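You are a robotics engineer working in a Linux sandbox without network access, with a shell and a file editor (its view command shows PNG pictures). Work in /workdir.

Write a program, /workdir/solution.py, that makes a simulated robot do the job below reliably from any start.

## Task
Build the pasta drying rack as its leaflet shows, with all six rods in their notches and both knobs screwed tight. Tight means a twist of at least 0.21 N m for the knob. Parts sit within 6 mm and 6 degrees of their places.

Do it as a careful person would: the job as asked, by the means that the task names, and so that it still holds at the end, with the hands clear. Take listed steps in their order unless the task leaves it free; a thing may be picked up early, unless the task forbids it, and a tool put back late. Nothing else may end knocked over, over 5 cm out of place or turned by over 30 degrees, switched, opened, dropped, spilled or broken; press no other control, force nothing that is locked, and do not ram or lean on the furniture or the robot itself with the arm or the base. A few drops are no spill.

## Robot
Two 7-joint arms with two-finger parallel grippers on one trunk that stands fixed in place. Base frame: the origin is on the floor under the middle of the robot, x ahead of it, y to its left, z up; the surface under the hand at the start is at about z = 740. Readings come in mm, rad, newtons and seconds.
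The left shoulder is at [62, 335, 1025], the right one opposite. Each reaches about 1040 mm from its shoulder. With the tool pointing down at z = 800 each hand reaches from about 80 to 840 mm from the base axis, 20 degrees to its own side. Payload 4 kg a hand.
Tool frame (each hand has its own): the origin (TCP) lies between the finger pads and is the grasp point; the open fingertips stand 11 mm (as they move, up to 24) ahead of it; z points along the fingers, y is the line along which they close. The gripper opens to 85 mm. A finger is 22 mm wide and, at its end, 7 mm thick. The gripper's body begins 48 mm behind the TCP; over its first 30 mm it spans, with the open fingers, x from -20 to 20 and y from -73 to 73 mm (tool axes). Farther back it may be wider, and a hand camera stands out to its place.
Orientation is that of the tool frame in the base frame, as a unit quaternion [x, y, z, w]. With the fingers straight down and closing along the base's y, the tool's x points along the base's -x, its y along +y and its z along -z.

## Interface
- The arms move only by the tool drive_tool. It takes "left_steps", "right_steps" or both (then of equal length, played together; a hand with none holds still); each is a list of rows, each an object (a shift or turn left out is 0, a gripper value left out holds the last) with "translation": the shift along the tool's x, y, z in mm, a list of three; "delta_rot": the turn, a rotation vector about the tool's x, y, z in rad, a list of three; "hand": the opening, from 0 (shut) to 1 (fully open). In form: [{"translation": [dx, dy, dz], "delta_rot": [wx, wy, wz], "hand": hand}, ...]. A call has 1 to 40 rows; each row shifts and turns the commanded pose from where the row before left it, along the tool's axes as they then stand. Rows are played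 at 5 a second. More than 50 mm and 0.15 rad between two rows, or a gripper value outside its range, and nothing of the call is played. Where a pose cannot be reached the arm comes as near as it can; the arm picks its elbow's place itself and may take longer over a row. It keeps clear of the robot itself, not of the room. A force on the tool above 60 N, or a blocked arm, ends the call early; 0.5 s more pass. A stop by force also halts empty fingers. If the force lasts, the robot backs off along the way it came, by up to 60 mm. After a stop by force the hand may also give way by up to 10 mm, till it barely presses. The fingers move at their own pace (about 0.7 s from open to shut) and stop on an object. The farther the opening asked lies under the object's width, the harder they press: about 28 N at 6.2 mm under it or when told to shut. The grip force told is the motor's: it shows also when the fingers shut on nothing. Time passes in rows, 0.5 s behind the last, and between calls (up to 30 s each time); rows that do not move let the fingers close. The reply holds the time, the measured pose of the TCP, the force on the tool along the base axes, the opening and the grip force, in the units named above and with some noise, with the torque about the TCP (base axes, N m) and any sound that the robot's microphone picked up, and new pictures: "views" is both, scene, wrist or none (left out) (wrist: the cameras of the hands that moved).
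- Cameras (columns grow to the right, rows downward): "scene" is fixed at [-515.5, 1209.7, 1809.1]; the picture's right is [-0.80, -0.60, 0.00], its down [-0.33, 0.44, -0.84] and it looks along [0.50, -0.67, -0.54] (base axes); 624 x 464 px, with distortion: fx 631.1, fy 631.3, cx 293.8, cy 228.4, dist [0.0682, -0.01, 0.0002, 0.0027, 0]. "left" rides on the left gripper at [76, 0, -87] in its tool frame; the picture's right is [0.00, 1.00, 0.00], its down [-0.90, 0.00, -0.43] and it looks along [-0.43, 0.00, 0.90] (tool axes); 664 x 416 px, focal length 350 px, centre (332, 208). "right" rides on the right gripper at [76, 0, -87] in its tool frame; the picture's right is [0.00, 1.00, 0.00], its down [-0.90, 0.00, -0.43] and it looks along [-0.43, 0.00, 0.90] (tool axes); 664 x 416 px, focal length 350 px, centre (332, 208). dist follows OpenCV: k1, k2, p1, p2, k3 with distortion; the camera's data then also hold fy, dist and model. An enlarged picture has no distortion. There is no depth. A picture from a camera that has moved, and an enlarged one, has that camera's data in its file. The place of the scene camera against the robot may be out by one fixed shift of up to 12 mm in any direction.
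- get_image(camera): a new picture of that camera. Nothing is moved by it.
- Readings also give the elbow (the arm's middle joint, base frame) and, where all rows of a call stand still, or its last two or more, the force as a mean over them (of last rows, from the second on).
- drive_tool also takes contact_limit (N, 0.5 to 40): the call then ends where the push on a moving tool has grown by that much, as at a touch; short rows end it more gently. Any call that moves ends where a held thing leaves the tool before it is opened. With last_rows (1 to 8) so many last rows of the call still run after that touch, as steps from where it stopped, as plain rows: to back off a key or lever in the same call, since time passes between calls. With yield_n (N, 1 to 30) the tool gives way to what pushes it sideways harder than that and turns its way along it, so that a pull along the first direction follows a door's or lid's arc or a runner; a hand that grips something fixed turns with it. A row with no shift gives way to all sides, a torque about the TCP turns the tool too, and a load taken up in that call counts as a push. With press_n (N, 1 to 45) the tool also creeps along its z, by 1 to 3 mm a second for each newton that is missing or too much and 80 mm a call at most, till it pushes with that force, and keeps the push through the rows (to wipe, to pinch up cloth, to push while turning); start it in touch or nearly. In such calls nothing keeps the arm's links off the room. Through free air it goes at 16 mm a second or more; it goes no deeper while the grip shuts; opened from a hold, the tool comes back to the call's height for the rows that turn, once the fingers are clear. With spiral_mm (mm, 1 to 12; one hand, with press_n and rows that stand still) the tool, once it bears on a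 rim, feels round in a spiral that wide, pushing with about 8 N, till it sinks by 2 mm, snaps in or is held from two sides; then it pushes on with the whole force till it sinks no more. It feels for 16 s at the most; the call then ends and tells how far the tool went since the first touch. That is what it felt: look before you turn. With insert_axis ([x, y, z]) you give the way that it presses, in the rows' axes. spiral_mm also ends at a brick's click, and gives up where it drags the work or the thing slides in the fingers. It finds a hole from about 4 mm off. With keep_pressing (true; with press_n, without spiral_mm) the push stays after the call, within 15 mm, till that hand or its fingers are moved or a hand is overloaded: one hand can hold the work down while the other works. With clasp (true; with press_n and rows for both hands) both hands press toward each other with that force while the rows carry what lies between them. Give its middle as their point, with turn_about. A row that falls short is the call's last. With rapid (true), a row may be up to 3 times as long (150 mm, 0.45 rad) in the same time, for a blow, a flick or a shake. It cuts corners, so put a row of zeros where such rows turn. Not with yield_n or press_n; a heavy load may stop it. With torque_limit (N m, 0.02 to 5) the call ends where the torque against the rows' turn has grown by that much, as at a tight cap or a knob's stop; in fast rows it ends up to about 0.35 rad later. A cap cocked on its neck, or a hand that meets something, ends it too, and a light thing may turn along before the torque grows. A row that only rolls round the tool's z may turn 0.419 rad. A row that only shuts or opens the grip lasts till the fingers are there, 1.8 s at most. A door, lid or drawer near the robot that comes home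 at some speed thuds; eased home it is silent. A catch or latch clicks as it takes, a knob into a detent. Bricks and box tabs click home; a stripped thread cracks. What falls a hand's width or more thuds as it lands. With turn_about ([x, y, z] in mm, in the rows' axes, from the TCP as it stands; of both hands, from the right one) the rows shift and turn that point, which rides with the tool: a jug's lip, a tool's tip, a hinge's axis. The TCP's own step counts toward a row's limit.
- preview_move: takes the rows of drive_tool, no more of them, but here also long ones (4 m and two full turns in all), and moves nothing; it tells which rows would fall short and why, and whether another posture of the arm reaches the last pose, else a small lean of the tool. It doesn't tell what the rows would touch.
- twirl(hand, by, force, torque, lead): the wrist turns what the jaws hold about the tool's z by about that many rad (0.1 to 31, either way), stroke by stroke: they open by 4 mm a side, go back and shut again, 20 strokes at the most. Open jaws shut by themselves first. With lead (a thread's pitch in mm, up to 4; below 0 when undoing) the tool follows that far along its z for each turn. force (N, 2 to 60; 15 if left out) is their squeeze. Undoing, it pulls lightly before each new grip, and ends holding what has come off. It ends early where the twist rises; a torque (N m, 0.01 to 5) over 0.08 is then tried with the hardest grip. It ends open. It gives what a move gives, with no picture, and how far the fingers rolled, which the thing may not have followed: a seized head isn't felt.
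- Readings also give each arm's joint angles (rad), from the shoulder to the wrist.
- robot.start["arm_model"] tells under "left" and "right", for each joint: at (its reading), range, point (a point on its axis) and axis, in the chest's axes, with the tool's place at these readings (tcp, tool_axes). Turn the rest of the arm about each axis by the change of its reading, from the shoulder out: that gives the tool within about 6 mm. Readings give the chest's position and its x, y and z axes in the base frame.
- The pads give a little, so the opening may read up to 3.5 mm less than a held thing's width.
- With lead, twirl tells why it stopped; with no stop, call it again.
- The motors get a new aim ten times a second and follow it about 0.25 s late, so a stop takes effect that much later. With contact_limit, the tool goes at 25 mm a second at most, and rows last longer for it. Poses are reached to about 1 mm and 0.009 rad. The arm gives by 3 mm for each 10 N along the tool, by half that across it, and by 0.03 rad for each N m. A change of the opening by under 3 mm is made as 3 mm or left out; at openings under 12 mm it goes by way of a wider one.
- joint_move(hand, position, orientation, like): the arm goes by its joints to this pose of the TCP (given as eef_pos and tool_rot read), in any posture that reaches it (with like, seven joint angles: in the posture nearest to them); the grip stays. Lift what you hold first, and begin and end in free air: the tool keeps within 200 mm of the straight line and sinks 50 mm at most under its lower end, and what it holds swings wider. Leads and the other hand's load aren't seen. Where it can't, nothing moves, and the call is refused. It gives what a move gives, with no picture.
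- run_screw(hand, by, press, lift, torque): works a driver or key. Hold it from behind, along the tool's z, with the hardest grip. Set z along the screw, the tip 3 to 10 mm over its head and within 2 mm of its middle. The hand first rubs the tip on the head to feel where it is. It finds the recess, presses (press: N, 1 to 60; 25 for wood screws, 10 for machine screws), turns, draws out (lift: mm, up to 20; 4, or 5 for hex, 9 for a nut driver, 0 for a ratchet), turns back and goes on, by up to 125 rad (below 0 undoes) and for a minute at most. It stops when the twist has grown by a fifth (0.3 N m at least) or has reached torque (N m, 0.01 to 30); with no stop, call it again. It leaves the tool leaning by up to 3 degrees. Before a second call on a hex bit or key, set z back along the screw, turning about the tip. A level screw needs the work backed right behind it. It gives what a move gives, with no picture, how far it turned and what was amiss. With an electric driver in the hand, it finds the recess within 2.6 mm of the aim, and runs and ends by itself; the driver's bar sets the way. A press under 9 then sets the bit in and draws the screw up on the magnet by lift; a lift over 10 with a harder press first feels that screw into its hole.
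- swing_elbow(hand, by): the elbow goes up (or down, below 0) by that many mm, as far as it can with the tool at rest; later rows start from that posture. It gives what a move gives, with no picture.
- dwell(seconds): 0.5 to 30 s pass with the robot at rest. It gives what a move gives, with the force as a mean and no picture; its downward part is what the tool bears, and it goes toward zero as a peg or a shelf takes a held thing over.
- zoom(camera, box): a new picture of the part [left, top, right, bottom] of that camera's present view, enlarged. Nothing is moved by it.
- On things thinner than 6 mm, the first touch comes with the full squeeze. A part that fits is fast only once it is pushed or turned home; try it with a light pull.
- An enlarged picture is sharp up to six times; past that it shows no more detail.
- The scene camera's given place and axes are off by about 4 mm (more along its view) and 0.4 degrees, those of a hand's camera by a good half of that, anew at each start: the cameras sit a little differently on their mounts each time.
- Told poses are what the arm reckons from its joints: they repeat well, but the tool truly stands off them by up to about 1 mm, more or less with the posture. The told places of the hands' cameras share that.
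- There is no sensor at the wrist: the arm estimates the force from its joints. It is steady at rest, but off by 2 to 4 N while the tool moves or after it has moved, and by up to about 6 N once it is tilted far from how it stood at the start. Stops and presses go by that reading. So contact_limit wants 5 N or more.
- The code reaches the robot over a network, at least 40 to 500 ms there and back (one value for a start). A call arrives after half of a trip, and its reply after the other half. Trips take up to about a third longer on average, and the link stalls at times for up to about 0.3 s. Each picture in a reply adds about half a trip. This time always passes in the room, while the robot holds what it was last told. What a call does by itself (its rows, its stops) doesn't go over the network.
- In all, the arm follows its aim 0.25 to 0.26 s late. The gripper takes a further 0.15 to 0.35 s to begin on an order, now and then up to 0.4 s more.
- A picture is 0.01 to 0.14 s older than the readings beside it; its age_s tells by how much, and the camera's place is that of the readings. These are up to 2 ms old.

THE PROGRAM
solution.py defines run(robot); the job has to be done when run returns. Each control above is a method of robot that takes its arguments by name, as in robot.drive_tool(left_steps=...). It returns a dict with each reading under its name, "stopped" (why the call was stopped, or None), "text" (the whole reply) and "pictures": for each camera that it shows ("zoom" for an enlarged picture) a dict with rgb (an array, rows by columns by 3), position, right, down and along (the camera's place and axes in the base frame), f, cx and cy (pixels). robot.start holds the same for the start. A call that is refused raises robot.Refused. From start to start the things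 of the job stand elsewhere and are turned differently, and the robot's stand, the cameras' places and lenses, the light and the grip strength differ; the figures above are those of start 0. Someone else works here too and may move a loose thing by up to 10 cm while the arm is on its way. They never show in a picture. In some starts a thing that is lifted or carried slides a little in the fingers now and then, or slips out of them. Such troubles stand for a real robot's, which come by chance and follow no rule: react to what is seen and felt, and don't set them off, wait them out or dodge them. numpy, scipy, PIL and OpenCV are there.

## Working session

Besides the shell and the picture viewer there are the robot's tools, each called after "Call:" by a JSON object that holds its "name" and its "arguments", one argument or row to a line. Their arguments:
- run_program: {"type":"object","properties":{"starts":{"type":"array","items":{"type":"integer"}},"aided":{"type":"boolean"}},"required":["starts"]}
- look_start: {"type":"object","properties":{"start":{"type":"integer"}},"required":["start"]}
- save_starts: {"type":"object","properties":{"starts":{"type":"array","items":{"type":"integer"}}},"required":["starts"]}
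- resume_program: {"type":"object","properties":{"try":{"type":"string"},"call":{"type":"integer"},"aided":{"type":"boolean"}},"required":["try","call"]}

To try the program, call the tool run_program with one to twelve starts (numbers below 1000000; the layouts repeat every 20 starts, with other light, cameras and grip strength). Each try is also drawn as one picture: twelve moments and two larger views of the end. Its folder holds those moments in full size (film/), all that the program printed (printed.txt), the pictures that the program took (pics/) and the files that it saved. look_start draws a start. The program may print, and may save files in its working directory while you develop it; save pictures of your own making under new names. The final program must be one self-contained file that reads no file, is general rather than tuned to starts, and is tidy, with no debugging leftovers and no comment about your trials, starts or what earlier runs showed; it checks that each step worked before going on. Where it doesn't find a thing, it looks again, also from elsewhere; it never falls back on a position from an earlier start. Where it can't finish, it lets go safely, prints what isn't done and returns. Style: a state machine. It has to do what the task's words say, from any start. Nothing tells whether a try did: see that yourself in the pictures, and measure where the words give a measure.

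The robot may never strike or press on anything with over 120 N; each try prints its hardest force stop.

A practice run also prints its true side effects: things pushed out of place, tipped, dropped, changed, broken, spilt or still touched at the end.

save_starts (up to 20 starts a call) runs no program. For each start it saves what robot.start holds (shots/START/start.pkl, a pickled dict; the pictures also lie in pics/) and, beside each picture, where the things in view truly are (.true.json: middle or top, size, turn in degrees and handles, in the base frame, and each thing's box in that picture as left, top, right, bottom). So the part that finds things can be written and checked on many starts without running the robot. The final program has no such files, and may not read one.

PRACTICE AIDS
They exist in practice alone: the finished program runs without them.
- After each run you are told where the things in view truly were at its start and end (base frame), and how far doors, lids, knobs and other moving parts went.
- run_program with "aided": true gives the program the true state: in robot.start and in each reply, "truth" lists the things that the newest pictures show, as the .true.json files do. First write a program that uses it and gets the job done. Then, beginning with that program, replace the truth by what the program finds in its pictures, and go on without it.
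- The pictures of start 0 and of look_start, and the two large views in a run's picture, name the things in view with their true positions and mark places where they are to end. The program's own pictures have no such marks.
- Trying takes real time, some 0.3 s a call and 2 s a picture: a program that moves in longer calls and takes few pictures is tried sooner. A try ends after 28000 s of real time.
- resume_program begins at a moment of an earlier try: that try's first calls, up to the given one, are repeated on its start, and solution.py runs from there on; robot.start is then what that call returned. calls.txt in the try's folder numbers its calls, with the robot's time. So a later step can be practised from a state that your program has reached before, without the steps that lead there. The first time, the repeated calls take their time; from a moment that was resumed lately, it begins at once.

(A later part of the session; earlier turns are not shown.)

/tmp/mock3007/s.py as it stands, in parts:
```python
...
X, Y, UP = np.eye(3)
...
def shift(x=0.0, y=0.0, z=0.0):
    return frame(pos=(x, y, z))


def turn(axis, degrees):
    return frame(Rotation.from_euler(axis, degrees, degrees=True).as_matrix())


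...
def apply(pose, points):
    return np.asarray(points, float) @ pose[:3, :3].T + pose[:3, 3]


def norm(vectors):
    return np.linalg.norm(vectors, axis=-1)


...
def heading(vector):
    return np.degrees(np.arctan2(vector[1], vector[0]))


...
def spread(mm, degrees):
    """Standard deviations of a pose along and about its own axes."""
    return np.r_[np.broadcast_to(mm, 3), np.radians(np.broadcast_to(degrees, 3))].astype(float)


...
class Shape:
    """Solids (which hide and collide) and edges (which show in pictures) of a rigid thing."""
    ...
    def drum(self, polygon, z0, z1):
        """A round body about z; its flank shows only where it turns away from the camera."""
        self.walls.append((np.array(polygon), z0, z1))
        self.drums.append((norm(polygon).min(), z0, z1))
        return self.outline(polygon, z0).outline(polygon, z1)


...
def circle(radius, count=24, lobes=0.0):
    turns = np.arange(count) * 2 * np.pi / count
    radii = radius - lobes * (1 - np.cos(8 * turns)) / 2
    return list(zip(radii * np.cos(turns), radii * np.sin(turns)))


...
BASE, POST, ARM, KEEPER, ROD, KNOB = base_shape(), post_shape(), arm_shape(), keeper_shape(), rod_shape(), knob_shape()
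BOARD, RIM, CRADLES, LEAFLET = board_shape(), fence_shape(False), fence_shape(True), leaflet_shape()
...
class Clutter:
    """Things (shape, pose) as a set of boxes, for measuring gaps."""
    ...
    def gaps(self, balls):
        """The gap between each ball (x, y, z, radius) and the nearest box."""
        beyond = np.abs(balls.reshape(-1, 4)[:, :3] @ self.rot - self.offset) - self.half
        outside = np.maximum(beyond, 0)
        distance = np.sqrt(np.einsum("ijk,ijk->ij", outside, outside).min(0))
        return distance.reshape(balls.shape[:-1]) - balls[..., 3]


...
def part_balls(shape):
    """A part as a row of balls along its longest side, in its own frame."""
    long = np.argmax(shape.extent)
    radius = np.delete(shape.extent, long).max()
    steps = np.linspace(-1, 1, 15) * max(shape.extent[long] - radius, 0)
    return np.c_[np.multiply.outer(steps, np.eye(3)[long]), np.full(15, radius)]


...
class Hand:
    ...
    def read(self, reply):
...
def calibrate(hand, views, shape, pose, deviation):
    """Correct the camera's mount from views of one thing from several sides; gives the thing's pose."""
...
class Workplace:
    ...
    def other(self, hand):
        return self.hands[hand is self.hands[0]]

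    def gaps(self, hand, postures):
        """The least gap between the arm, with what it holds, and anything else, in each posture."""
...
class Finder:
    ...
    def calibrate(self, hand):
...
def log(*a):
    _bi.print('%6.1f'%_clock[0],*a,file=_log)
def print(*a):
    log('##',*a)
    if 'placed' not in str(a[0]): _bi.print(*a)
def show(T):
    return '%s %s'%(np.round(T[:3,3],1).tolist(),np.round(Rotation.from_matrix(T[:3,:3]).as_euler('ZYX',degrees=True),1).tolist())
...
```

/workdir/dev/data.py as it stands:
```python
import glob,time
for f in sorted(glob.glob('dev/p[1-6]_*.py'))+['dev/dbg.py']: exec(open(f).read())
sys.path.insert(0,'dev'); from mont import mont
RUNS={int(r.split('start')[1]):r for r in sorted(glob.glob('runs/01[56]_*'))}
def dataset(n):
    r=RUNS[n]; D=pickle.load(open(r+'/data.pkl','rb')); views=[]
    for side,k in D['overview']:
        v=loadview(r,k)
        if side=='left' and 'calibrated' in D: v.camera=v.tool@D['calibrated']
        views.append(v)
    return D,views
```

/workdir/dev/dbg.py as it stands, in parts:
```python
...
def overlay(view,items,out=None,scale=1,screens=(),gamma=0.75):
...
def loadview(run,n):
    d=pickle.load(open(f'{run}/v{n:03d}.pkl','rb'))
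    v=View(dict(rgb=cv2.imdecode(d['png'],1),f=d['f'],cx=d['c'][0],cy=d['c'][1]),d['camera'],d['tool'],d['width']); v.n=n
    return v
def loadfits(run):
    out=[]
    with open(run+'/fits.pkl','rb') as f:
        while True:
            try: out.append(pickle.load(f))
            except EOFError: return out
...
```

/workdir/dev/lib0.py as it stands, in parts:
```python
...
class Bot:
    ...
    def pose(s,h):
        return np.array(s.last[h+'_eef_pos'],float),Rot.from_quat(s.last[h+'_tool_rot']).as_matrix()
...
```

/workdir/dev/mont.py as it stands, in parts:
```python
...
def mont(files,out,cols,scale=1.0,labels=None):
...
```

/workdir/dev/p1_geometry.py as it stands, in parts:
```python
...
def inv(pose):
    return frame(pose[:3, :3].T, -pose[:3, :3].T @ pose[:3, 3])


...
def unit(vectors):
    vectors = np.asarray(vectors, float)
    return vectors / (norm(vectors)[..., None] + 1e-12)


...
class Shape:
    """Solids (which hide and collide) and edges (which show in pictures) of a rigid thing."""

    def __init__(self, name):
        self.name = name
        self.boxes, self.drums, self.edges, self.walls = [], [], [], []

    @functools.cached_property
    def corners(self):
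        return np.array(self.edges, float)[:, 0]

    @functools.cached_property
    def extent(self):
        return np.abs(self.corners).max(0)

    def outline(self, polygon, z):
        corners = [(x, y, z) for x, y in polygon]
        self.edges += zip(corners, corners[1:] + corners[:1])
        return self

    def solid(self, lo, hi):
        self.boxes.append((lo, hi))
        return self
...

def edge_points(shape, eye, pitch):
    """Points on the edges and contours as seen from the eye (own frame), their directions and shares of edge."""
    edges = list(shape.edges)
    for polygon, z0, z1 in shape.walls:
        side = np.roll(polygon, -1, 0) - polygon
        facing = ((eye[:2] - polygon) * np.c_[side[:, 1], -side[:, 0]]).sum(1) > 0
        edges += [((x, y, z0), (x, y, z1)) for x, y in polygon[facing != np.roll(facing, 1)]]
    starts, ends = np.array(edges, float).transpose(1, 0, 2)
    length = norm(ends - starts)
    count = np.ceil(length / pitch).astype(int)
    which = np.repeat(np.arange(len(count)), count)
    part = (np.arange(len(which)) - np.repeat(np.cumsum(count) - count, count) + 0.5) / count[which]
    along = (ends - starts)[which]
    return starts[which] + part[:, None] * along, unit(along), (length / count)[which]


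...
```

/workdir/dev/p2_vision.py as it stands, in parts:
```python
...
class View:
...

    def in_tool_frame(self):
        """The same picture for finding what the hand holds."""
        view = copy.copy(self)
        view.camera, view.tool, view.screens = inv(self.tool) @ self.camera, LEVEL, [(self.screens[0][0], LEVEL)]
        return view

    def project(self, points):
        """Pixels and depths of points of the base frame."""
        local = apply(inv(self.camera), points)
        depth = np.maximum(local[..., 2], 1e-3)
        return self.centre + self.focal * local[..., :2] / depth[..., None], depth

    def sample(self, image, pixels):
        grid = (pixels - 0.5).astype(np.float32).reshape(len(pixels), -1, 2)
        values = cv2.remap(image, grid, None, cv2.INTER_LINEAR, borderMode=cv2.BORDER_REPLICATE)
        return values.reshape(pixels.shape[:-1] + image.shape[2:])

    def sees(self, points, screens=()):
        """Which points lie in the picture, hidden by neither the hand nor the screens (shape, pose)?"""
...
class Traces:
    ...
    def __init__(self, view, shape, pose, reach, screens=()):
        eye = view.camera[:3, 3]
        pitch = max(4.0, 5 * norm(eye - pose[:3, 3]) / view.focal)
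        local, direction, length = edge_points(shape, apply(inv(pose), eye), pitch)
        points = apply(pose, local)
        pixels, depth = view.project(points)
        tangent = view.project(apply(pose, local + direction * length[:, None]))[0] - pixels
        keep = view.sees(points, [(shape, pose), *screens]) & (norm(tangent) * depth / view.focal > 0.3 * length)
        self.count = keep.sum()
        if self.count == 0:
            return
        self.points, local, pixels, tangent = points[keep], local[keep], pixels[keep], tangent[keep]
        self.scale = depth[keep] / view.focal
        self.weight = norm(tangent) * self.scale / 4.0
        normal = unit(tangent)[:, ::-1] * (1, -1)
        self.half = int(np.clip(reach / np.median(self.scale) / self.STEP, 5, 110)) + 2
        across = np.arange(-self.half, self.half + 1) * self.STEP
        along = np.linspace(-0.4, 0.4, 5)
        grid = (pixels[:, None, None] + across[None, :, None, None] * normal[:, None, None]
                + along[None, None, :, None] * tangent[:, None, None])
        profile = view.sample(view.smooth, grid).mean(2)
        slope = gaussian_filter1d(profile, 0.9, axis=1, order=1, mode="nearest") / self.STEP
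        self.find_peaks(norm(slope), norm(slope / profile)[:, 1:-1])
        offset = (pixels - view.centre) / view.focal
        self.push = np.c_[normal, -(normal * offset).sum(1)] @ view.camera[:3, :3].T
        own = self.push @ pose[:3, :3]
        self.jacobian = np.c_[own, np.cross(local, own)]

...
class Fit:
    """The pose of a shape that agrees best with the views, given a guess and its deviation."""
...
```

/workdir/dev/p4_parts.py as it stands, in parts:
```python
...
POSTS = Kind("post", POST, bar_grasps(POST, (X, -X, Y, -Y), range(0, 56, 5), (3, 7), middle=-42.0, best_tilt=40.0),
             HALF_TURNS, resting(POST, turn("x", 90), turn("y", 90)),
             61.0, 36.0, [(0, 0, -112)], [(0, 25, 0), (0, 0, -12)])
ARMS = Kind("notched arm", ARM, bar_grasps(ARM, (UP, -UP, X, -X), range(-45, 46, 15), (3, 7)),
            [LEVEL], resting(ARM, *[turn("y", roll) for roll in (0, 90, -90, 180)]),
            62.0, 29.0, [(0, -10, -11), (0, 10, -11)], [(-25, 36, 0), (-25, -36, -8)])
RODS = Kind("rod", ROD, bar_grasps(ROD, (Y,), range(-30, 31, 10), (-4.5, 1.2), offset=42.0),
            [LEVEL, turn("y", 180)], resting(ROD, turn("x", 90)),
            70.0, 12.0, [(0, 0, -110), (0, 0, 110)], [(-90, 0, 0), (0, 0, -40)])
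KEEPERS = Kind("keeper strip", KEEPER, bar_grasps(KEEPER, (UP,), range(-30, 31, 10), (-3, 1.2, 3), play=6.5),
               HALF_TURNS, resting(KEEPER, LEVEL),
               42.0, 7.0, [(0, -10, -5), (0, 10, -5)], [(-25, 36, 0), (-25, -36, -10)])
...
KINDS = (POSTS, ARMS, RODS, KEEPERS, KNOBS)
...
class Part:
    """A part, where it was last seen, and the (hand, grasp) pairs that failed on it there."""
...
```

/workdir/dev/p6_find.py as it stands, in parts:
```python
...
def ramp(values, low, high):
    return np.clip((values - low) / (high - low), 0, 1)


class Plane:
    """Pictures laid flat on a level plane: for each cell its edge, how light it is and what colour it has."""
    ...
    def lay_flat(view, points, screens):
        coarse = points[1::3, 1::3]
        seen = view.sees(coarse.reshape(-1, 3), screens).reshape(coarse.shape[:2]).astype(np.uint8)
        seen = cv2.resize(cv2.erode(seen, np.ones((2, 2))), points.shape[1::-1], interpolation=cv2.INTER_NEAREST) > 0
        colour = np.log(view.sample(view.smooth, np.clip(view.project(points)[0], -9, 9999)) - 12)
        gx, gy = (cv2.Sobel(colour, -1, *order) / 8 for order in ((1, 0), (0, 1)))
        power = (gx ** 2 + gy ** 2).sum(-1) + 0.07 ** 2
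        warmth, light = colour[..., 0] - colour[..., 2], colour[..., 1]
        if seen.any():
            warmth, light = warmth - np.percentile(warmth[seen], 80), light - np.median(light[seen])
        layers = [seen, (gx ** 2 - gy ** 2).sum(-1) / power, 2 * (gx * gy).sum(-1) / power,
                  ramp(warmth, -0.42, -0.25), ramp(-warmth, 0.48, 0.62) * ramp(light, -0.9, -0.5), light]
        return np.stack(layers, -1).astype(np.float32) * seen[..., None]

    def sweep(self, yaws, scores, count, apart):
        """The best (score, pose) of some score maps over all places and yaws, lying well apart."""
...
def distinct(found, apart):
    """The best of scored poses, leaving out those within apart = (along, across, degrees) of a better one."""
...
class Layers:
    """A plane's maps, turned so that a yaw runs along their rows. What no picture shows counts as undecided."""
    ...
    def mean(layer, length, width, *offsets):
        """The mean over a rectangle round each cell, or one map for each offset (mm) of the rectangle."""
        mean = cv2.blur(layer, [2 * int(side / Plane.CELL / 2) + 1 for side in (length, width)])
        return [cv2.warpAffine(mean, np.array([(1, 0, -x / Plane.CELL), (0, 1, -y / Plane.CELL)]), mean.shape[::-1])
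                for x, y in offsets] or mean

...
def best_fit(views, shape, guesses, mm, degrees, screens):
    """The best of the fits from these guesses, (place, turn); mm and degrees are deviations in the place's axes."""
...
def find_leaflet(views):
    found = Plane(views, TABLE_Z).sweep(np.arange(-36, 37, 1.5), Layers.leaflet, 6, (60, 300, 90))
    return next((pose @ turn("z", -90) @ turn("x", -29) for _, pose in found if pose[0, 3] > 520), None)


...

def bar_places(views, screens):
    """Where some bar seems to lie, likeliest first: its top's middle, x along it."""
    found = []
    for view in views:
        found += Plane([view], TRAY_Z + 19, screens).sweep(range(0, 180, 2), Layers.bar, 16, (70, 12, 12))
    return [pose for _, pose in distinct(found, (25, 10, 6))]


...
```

```bash
cd /workdir; export OMP_NUM_THREADS=1; python3 - <<'E'
s=open('dev/p6_find.py').read()
a=s.index('def bar_places')
s=s[:a]+'''def bar_places(views, z, screens):
    """Where some bar seems to lie with its top at about this height, likeliest first: the top's middle, x along it."""
    found = []
    for view in views:
        found += Plane([view], z, screens).sweep(range(0, 180, 2), Layers.bar, 14, (70, 12, 12))
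    return [pose for _, pose in distinct(found, (25, 10, 6))]


def lying(kind):
    """A bar's ways to lie with its top in the origin and its length along x."""
    long = np.argmax(kind.shape.extent)
    turns = [turn("z", flip - heading(rest[:3, long])) @ shift(z=-2 * rest[2, 3]) @ rest
             for rest in kind.rests for flip in (0, 180)]
    return turns[:1] if kind in (RODS, KEEPERS) else turns


def likeness(views, kind, fit, screens):
    """How well a fitted bar shows: by its edges, and by being of its own sort of wood all over."""
    offsets = 0.5 * np.vstack([np.diag(kind.shape.extent), -np.diag(kind.shape.extent)])
    offsets = offsets[norm(offsets) < 20]
    points = apply(fit.pose, (part_balls(kind.shape)[:, None, :3] + offsets).reshape(-1, 3))
    tones = np.vstack([view.sample(view.tones, view.project(points[:, None])[0])[view.sees(points, screens), 0]
                       for view in views])
    if len(tones) < len(points) / 2:
        return 0.0
    pale = ramp(np.median(tones @ (2, 1)), -0.65, -0.1)
    wood = ramp(tones[:, 0], -0.42, -0.28).mean()
    return fit.support * wood * min(1.0, 0.4 + 1.2 * (1 - pale if kind is ARMS else pale))


def overlap(points, part):
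    """Do many of these points lie in the part?"""
    return (Clutter([part.body]).gaps(np.c_[points, np.zeros(len(points))]) < 4).mean() > 0.4


def find_bars(views, wanted, z, tilt, known, screens):
    """Bars of the wanted kinds (one entry for each) that lie at about this height, apart from the known parts."""
    screens = screens + [part.body for part in known]
    line = np.linspace(-100, 100, 9)[:, None] * X - 7 * UP
    found = []
    for place in bar_places(views, z, screens)[:12 + 3 * len(wanted)]:
        sure = [part for quality, part in found if quality > SURE]
        kinds = [kind for kind in KINDS if wanted.count(kind) > sum(part.kind is kind for part in sure)]
        if any(overlap(apply(place, line), part) for part in sure + known):
            continue
        for kind in kinds:
            fit = best_fit(views, kind.shape, [(place, rot) for rot in lying(kind)], (7, 4, 4 + tilt), (6, tilt, 1.5), screens)
            fit = Fit(views, kind.shape, fit.pose, spread(2.0, 1.0), screens)
            found.append((likeness(views, kind, fit, screens), Part(kind, fit.pose)))
    parts = []
    for quality, part in sorted(found, key=lambda each: -each[0]):
        core = apply(part.pose, part_balls(part.kind.shape)[:, :3])
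        if (quality > LIKELY and sum(other.kind is part.kind for other in parts) < wanted.count(part.kind)
                and not any(overlap(core, other) for other in known + parts)):
            parts.append(part); part.quality = quality
    return parts


SURE, LIKELY = 0.66, 0.42
'''
s=s.replace('''        colour = np.log(view.sample(view.smooth, np.clip(view.project(points)[0], -9, 9999)) - 12)
''','''        pixels = np.clip(view.project(points)[0], -9, 9999)
        colour = np.log(view.sample(view.smooth, pixels) - 12)
''').replace('''        warmth, light = colour[..., 0] - colour[..., 2], colour[..., 1]
        if seen.any():
            warmth, light = warmth - np.percentile(warmth[seen], 80), light - np.median(light[seen])
''','''        warmth, light = cv2.split(view.sample(view.tones, pixels))
''')
open('dev/p6_find.py','w').write(s)
s=open('dev/p2_vision.py').read()
s=s.replace('''    def in_tool_frame(self):''','''    @functools.cached_property
    def tones(self):
        """How warm and how light each pixel is, against the table's wood, which fills much of a wide picture."""
        red, green, blue = cv2.split(np.log(self.smooth - 12))
        free = slice(int(0.6 * self.size[1]))
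        return np.dstack([red - blue - np.percentile((red - blue)[free], 80), green - np.median(green[free])])

    def in_tool_frame(self):''')
open('dev/p2_vision.py','w').write(s)
E
cat > dev/t11.py <<'E'
exec(open('dev/data.py').read())
import types
def near(D,p):
    t=min([t for t in D['truth'] if t['name'] in('post','rod','notched arm','keeper strip')],key=lambda t:norm(p[:2,3]-t['centre'][:2]))
    return t['name'][:4],norm(p[:3,3]-t['centre'])
for n in (list(map(int,sys.argv[1:])) or RUNS):
    D,V=dataset(n); t0=time.time(); T={t['name']:t for t in D['truth']}
    L=find_leaflet(V); t=T['rack base']; base=shift(*t['centre'][:2],794)@turn('z',t['yaw'])
    scr=[(LEAFLET,L),(BASE,base)]
    base=Fit(V[2:],BASE,base,spread(3,1)).pose
    for side in ('left','right'):
        vs=[v for v,(s,_) in zip(V,D['overview']) if s==side]
        if side=='left' and 'calibrated' in D: continue
        h=types.SimpleNamespace(mount=D['mounts'][side])
        b=calibrate(h,vs,BASE,base,spread(0.5,0.1))
        for v in vs: v.camera=v.tool@h.mount
    t1=time.time()
    P=find_bars(V,[POSTS]*2+[ARMS]*2+[RODS]*6+[KEEPERS]*2,769,1.5,[],scr)
    print(n,len(P),'%.0fs'%(time.time()-t1),' '.join('%s%s %.2f(%.0f)'%(p.kind.name[:4],'' if near(D,p.pose)[0]==p.kind.name[:4] else '!!!',p.quality,near(D,p.pose)[1]) for p in P),flush=True)
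E
(python3 dev/t11.py 20 21 22 23 24 25 26 27 > /tmp/o1 2>&1 &  python3 dev/t11.py 28 29 30 31 32 33 34 36 > /tmp/o2 2>&1; wait); cat /tmp/o1 /tmp/o2
```

```text
20 12 39s notc 0.81(1) post 0.80(1) keep 0.79(1) notc 0.77(1) post 0.74(1) keep 0.74(2) rod 0.60(18) rod 0.60(3) rod 0.60(1) rod 0.58(19) rod 0.57(1) rod 0.56(1)
21 12 33s post 0.86(1) post 0.84(1) notc 0.82(1) notc 0.75(1) keep 0.75(2) keep 0.70(3) rod 0.62(13) rod 0.59(12) rod 0.56(2) rod 0.53(11) rod 0.50(12) rod 0.49(15)
22 12 34s post 0.90(3) post 0.86(3) notc 0.80(3) notc 0.74(5) keep 0.71(3) keep 0.69(3) rod 0.63(5) rod 0.62(3) rod 0.62(14) rod 0.62(2) rod 0.61(4) rod 0.60(5)
23 12 37s post 0.87(1) post 0.81(1) keep 0.79(2) notc 0.76(2) keep 0.75(3) notc 0.67(1) rod 0.59(5) rod 0.58(2) rod 0.57(3) rod 0.53(2) rod 0.53(2) rod 0.46(19)
24 12 44s post 0.84(1) notc 0.74(2) notc 0.74(1) keep 0.72(1) keep 0.72(1) post 0.63(6) rod 0.62(5) rod 0.61(5) rod 0.55(11) rod 0.55(2) rod 0.54(1) rod 0.51(11)
25 12 51s post 0.85(4) post 0.84(4) notc 0.81(4) notc 0.78(4) keep 0.72(3) keep 0.70(2) rod 0.55(3) rod 0.55(3) rod 0.54(3) rod 0.53(2) rod!!! 0.48(130) rod!!! 0.45(199)
26 12 40s post 0.81(1) post 0.77(2) notc 0.75(2) notc 0.73(2) rod 0.62(18) keep 0.58(9) keep 0.57(8) rod 0.54(4) rod 0.48(17) rod 0.46(12) rod 0.44(103) rod!!! 0.44(14)
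27 11 39s post 0.89(1) keep 0.86(1) post 0.85(1) notc 0.85(1) keep 0.82(1) rod 0.60(4) rod 0.60(5) rod 0.58(1) rod 0.57(1) rod 0.52(11) rod 0.52(15)
28 12 38s post 0.84(4) notc 0.84(3) post 0.83(3) notc 0.70(3) keep 0.63(3) rod 0.62(14) keep 0.58(4) rod 0.56(2) rod 0.56(1) rod 0.53(4) rod 0.53(22) rod 0.51(5)
29 12 33s post 0.86(1) notc 0.80(2) notc 0.79(2) keep 0.76(2) keep 0.70(2) post 0.68(0) rod 0.61(12) rod 0.60(10) rod 0.58(9) rod 0.56(2) rod 0.54(171) rod 0.54(3)
30 12 34s post 0.88(1) post 0.86(1) keep 0.81(1) notc 0.81(1) notc 0.79(1) keep 0.77(2) rod 0.61(11) rod 0.59(2) rod 0.58(4) rod 0.57(1) rod 0.56(3) rod 0.54(1)
31 12 37s post 0.88(1) post 0.88(0) keep 0.82(1) notc 0.80(1) keep 0.76(2) notc 0.74(1) rod 0.59(8) rod 0.58(2) rod 0.55(5) rod 0.55(0) rod 0.53(11) rod 0.51(1)
32 11 72s post 0.85(1) keep 0.80(2) notc 0.76(1) keep 0.73(2) rod 0.64(3) rod 0.63(6) notc 0.62(1) post 0.60(1) rod 0.60(12) rod 0.57(4) rod 0.56(2)
33 12 38s post 0.82(4) notc 0.76(4) keep 0.73(4) post 0.72(4) notc 0.68(5) keep 0.68(4) rod 0.65(5) rod 0.62(3) rod 0.60(2) rod 0.60(6) rod 0.57(4) rod 0.57(4)
34 12 31s post 0.84(2) post 0.80(2) notc 0.80(1) keep 0.76(4) keep 0.73(3) notc 0.71(2) rod 0.62(3) rod 0.62(5) rod 0.62(5) rod 0.59(1) rod 0.59(5) rod 0.56(5)
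36 11 42s post 0.87(4) post 0.86(4) notc 0.83(3) notc 0.77(4) keep 0.61(6) rod 0.60(21) rod 0.57(20) keep 0.55(11) rod 0.54(24) rod 0.49(15) rod!!! 0.44(146)
```

```bash
cd /workdir; export OMP_NUM_THREADS=1; cat > /tmp/a.py <<'E'
src=open('dev/t11.py').read().split('    t1=time.time()')[0]; exec(src)
P=[Fit(V,ROD,shift(*t['centre'])@turn('z',t['yaw'])@turn('z',90)@turn('x',90),spread(1.5,0.5),scr) for t in D['truth'] if t['name']=='rod']
print([round(f.support,2) for f in P],[[round(Fit([v],ROD,f.pose,spread(1.5,0.5),scr).support,2) for v in V] for f in P])
ims=[]
for v in V[:4]:
    c=v.project(P[2].pose[None,:3,3])[0][0]; im=overlay(v,[(ROD,f.pose) for f in P[::2]],scale=2.5)
    x,y=(np.clip(c-(130,100),0,v.size-(260,200))*2.5).astype(int); ims.append(im[y:y+500,x:x+650])
mont(ims,'dev/m1.png',2,1)
E
python3 /tmp/a.py 21
```

```text
[0.6, 0.58, 0.58, 0.61, 0.57, 0.55] [[0.64, 0.63, 0.0, 0.54, 0.0, 0.0], [0.62, 0.65, 0.0, 0.57, 0.0, 0.0], [0.62, 0.62, 0.0, 0.99, 0.79, 0.0], [0.7, 0.66, 0.76, 0.69, 0.69, 0.0], [0.6, 0.62, 0.62, 0.66, 0.64, 0.0], [0.59, 0.58, 0.59, 0.58, 0.89, 0.0]]
```

View /workdir/dev/m1.png

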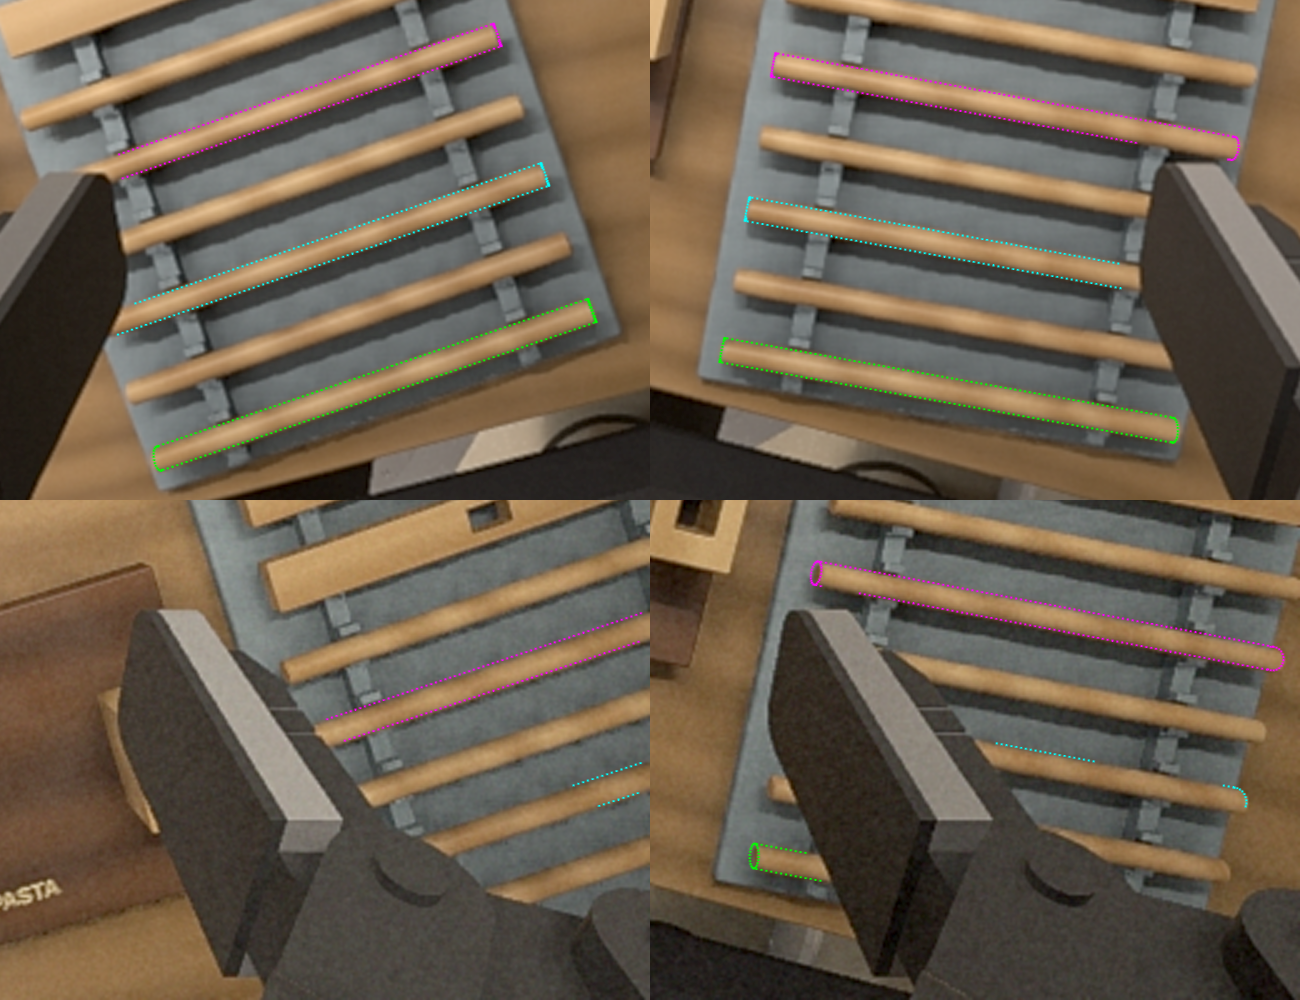

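```bash
cd /workdir; export OMP_NUM_THREADS=1; cat > /tmp/a.py <<'E'
src=open('dev/t11.py').read().split('    t1=time.time()')[0]
src+='''
    out=[]
    for r,l in ((6,118),(5.6,118),(5.2,118),(4.8,118),(5.2,117.3),(5.2,116.6)):
        S=Shape("rod").drum(circle(r),-l,l)
        out.append(np.mean([Fit(V,S,shift(*t['centre'])@turn('z',t['yaw'])@turn('z',90)@turn('x',90),spread(1.5,0.5),scr).support for t in D['truth'] if t['name']=='rod']))
    print(n,np.array(out))
'''
exec(src)
r='runs/011_start15'
for ns,name,guess,dev,pose,scr,sup,held in [f for f in loadfits(r) if f[1]=='rod'][:14]:
    V=[loadview(r,k) for k in ns]
    if held: V=[v.in_tool_frame() for v in V]
    print(held,'%.2f'%np.mean([norm(v.camera[:3,3]-pose[:3,3])/v.focal for v in V]),np.array([Fit(V,Shape("rod").drum(circle(r_),-l,l),pose,dev/2,[(SH[s],p) for s,p in scr]).support for r_,l in ((6,118),(5.85,118),(5.7,118),(5.5,118),(5.3,118),(5.7,117.5),(5.7,117))]))
E
python3 /tmp/a.py 21 25 26 36
```

```text
21 [0.58 0.74 0.85 0.84 0.85 0.81]
25 [0.54 0.64 0.76 0.8  0.76 0.75]
26 [0.52 0.62 0.68 0.69 0.7  0.68]
36 [0.54 0.63 0.69 0.67 0.67 0.67]
False 0.63 [0.89 0.86 0.79 0.76 0.75 0.8  0.8 ]
True 0.44 [0.91 0.89 0.87 0.84 0.86 0.87 0.86]
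True 0.44 [0.85 0.85 0.86 0.82 0.81 0.86 0.86]
True 0.44 [0.86 0.87 0.84 0.73 0.63 0.84 0.82]
False 0.62 [0.82 0.8  0.78 0.75 0.77 0.77 0.77]
False 0.63 [0.92 0.89 0.81 0.7  0.73 0.81 0.8 ]
True 0.44 [0.91 0.89 0.87 0.82 0.82 0.86 0.87]
True 0.44 [0.88 0.9  0.89 0.88 0.85 0.89 0.91]
True 0.44 [0.95 0.96 0.91 0.77 0.71 0.9  0.89]
False 0.62 [0.87 0.87 0.82 0.74 0.76 0.83 0.82]
False 0.62 [0.97 0.93 0.85 0.7  0.69 0.85 0.86]
True 0.44 [0.93 0.91 0.87 0.84 0.75 0.89 0.9 ]
True 0.44 [0.85 0.84 0.83 0.8  0.79 0.83 0.84]
True 0.44 [0.95 0.95 0.9  0.76 0.72 0.9  0.88]
```

```bash
cd /workdir; export OMP_NUM_THREADS=1; python3 - <<'E'
s=open('dev/p1_geometry.py').read()
s=s.replace('''def edge_points(shape, eye, pitch):
    """Points on the edges and contours as seen from the eye (own frame), their directions and shares of edge."""
''','''def edge_points(shape, eye, pitch, inset=0.0):
    """Points on the edges and contours as seen from the eye (own frame), their directions and shares of edge."""
''').replace('''        edges += [((x, y, z0), (x, y, z1)) for x, y in polygon[facing != np.roll(facing, 1)]]
''','''        contour = polygon[facing != np.roll(facing, 1)]
        edges += [((x, y, z0), (x, y, z1)) for x, y in contour - inset * unit(contour)]
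''')
open('dev/p1_geometry.py','w').write(s)
s=open('dev/p2_vision.py').read()
s=s.replace('''        pitch = max(4.0, 5 * norm(eye - pose[:3, 3]) / view.focal)
        local, direction, length = edge_points(shape, apply(inv(pose), eye), pitch)
''','''        pixel = norm(eye - pose[:3, 3]) / view.focal
        shading = np.clip(pixel - 0.5, 0, 1) if shape is ROD else 0.0  # A blurred pale rod looks thinner than it is.
        local, direction, length = edge_points(shape, apply(inv(pose), eye), max(4.0, 5 * pixel), shading)
''')
open('dev/p2_vision.py','w').write(s)
E
(python3 dev/t11.py 20 21 23 25 26 > /tmp/o1 2>&1 &  python3 dev/t11.py 27 28 29 32 36 > /tmp/o2 2>&1; wait); cat /tmp/o1 /tmp/o2
```

```text
20 12 42s notc 0.81(1) post 0.80(1) keep 0.79(1) notc 0.77(1) rod 0.76(3) post 0.74(1) keep 0.74(2) rod!!! 0.64(183) rod 0.64(3) rod 0.62(2) rod 0.60(4) rod 0.58(3)
21 12 42s rod 0.89(2) post 0.86(1) post 0.84(1) notc 0.82(1) notc 0.75(1) keep 0.75(2) keep 0.70(3) rod 0.70(1) rod 0.65(1) rod 0.61(1) rod 0.56(4) rod 0.49(6)
23 12 38s post 0.87(1) post 0.81(1) keep 0.79(2) notc 0.76(2) keep 0.75(3) notc 0.67(1) rod 0.64(3) rod 0.64(2) rod 0.61(1) rod 0.58(2) rod 0.57(2) rod!!! 0.52(166)
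25 12 53s post 0.85(4) post 0.84(4) notc 0.81(4) notc 0.78(4) keep 0.72(3) keep 0.70(2) rod 0.64(3) rod 0.63(3) rod 0.62(2) rod 0.61(3) rod 0.60(3) rod 0.52(4)
26 12 45s post 0.81(1) post 0.77(2) notc 0.75(2) notc 0.73(2) rod 0.68(2) rod 0.64(0) rod 0.62(1) rod 0.61(6) rod 0.59(1) keep 0.58(9) keep 0.57(8) rod 0.44(53)
27 11 38s post 0.89(1) keep 0.86(1) post 0.85(1) notc 0.85(1) keep 0.82(1) rod 0.69(5) rod 0.68(1) rod 0.66(2) rod 0.63(1) rod 0.44(5) rod!!! 0.43(162)
28 12 44s post 0.84(4) notc 0.84(3) post 0.83(3) notc 0.70(3) rod 0.67(3) keep 0.63(3) rod 0.63(2) rod 0.60(2) rod 0.59(2) rod 0.59(2) keep 0.58(4) rod 0.57(2)
29 12 45s post 0.86(1) rod 0.81(3) rod 0.80(1) notc 0.80(2) notc 0.79(2) keep 0.76(2) rod 0.75(3) rod 0.71(1) keep 0.70(2) post 0.68(0) rod 0.67(3) rod 0.62(2)
32 12 76s post 0.85(1) rod 0.81(2) keep 0.80(2) notc 0.76(1) keep 0.73(2) rod 0.67(3) rod 0.63(2) rod 0.63(49) rod 0.62(9) notc 0.62(1) post 0.60(1) rod 0.57(7)
36 12 45s post 0.87(4) post 0.86(4) notc 0.83(3) notc 0.77(4) rod 0.70(3) rod 0.70(4) rod 0.66(3) rod 0.63(5) keep 0.61(6) keep 0.55(11) rod!!! 0.53(86) rod 0.45(16)
```

```bash
cd /workdir; export OMP_NUM_THREADS=1; cat > /tmp/a.py <<'E'
src=open('dev/t11.py').read()+'''
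    for p in P:
        if p.kind is RODS:
            f=Fit(V,ROD,p.pose,spread(1,.5),scr); print('   ',show(p.pose)[:30],'%.2f %.2f %d'%(p.quality,f.support,f.length))
    ims+=[overlay(v,[p.body for p in P],scale=1) for v in (V[1],V[3])]
'''
ims=[]
import cProfile,pstats
pr=cProfile.Profile(); pr.enable(); exec(src); pr.disable(); pstats.Stats(pr).sort_stats('cumtime').print_stats(22)
mont(ims,'dev/m1.png',2,1)
E
python3 /tmp/a.py 20 27 36 | cut -c1-150
```

```text
20 12 36s notc 0.81(1) post 0.80(1) keep 0.79(1) notc 0.77(1) rod 0.76(3) post 0.74(1) keep 0.74(2) rod!!! 0.64(183) rod 0.64(3) rod 0.62(2) rod 0.60(
    [342.42, -249.92, 760.89] [177 0.76 0.77 49
    [553.01, 107.1, 748.62] [179.6 0.64 0.65 166
    [377.14, -251.87, 761.6] [177. 0.64 0.64 118
    [453.56, -255.29, 762.6] [178. 0.62 0.62 129
    [305.05, -248.56, 760.6] [177. 0.60 0.60 51
    [269.58, -247.16, 761.56] [178 0.58 0.61 52
27 11 30s post 0.89(1) keep 0.86(1) post 0.85(1) notc 0.85(1) keep 0.82(1) rod 0.69(5) rod 0.68(1) rod 0.66(2) rod 0.63(1) rod 0.44(5) rod!!! 0.43(162
    [253.19, -189.54, 762.14] [-17 0.69 0.72 83
    [368.45, -192.82, 763.32] [178 0.68 0.68 112
    [404.74, -193.72, 763.2] [178. 0.66 0.66 169
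    [295.78, -190.59, 763.5] [-179 0.63 0.67 66
    [438.9, -194.29, 761.34] [-179 0.44 0.54 156
    [364.67, 201.13, 751.09] [177. 0.43 0.43 181
36 12 46s post 0.87(4) post 0.86(4) notc 0.83(3) notc 0.77(4) rod 0.70(3) rod 0.70(4) rod 0.66(3) rod 0.63(5) keep 0.61(6) keep 0.55(11) rod!!! 0.53(8
    [338.91, -161.34, 767.32] [-17 0.70 0.70 71
    [264.17, -160.39, 767.4] [179. 0.70 0.70 83
    [300.84, -160.63, 767.17] [179 0.66 0.67 81
    [449.15, -162.46, 769.31] [179 0.63 0.64 154
    [368.72, 650.9, 767.92] [169.8 0.53 0.56 57
    [369.25, -173.16, 755.17] [-17 0.45 0.61 120
         22630631 function calls (22607556 primitive calls) in 120.553 seconds

   Ordered by: cumulative time
   List reduced from 2423 to 22 due to restriction <22>

   ncalls  tottime  percall  cumtime  percall filename:lineno(function)
    415/1    0.034    0.000  120.559  120.559 {built-in method builtins.exec}
        3    0.010    0.003  112.137   37.379 <string>:177(find_bars)
       21    0.776    0.037   75.168    3.579 <string>:40(sweep)
        3    0.005    0.002   71.572   23.857 <string>:142(bar_places)
      791    0.444    0.001   41.305    0.052 <string>:155(__init__)
     1620    0.654    0.000   32.390    0.020 <string>:96(bar)
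    30336   30.891    0.001   30.891    0.001 {warpAffine}
      225    0.016    0.000   30.233    0.134 <string>:114(best_fit)
     6480    3.439    0.001   27.581    0.004 <string>:83(outline)
    20028    0.277    0.000   27.070    0.001 <string>:76(mean)
     2373    0.160    0.000   24.468    0.010 <string>:102(__init__)
    13620    2.336    0.000   23.207    0.002 <string>:56(__init__)
       24    2.257    0.094   19.272    0.803 <string>:56(distinct)
      791    6.933    0.009   13.915    0.018 <string>:122(search)
  1320874    5.078    0.000   10.409    0.000 <string>:42(inv)
    15076    0.574    0.000    9.451    0.001 <string>:42(sees)
  1656890    9.310    0.000    9.310    0.000 {method 'reduce' of 'numpy.ufunc' objects}
    20028    9.028    0.000    9.028    0.000 {blur}
    59178    3.846    0.000    8.310    0.000 <string>:225(hidden)
    40246    0.176    0.000    7.818    0.000 {built-in method builtins.any}
   865048    5.674    0.000    7.551    0.000 <string>:61(<genexpr>)
        3    0.002    0.001    5.765    1.922 <string>:131(find_leaflet)
```

View /workdir/dev/m1.png

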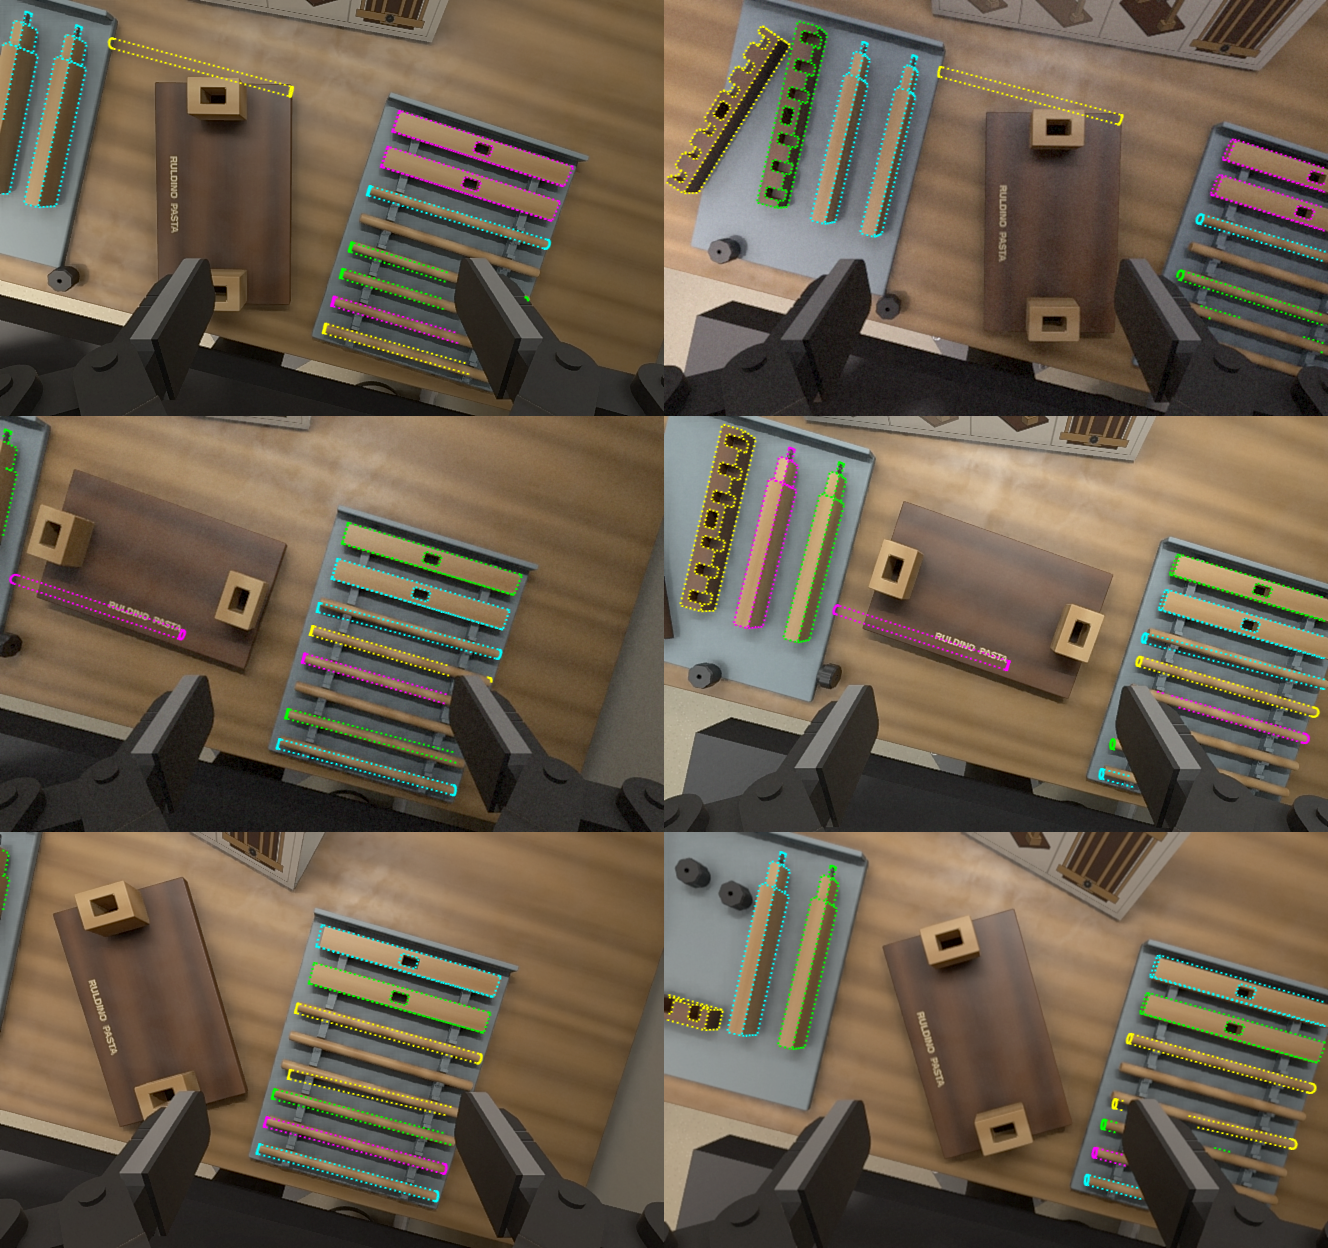

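```bash
cd /workdir; export OMP_NUM_THREADS=1; cat > /tmp/a.py <<'E'
exec(open('dev/data.py').read())
r='runs/011_start15'; ims=[]
for ns,name,guess,dev,pose,scr,sup,held in [f for f in loadfits(r) if f[1]=='rod'][:12]:
    for k in ns:
        v=loadview(r,k); p=v.tool@pose if held else pose
        for e in (-118,118):
            P=apply(p,[(0,0,e)])
            if v.sees(P)[0] and len(ims)<24:
                c,d=v.project(P); s=8*d[0]/v.focal*1.5
                for items in ([],[(ROD,p)]):
                    im=cv2.copyMakeBorder(overlay(v,items,scale=s),110,110,110,110,0); x,y=(c[0]*s).astype(int); ims.append(im[y:y+220,x:x+220])
mont(ims,'dev/m1.png',6,1)
E
python3 /tmp/a.py
```

```text
(no output)
```

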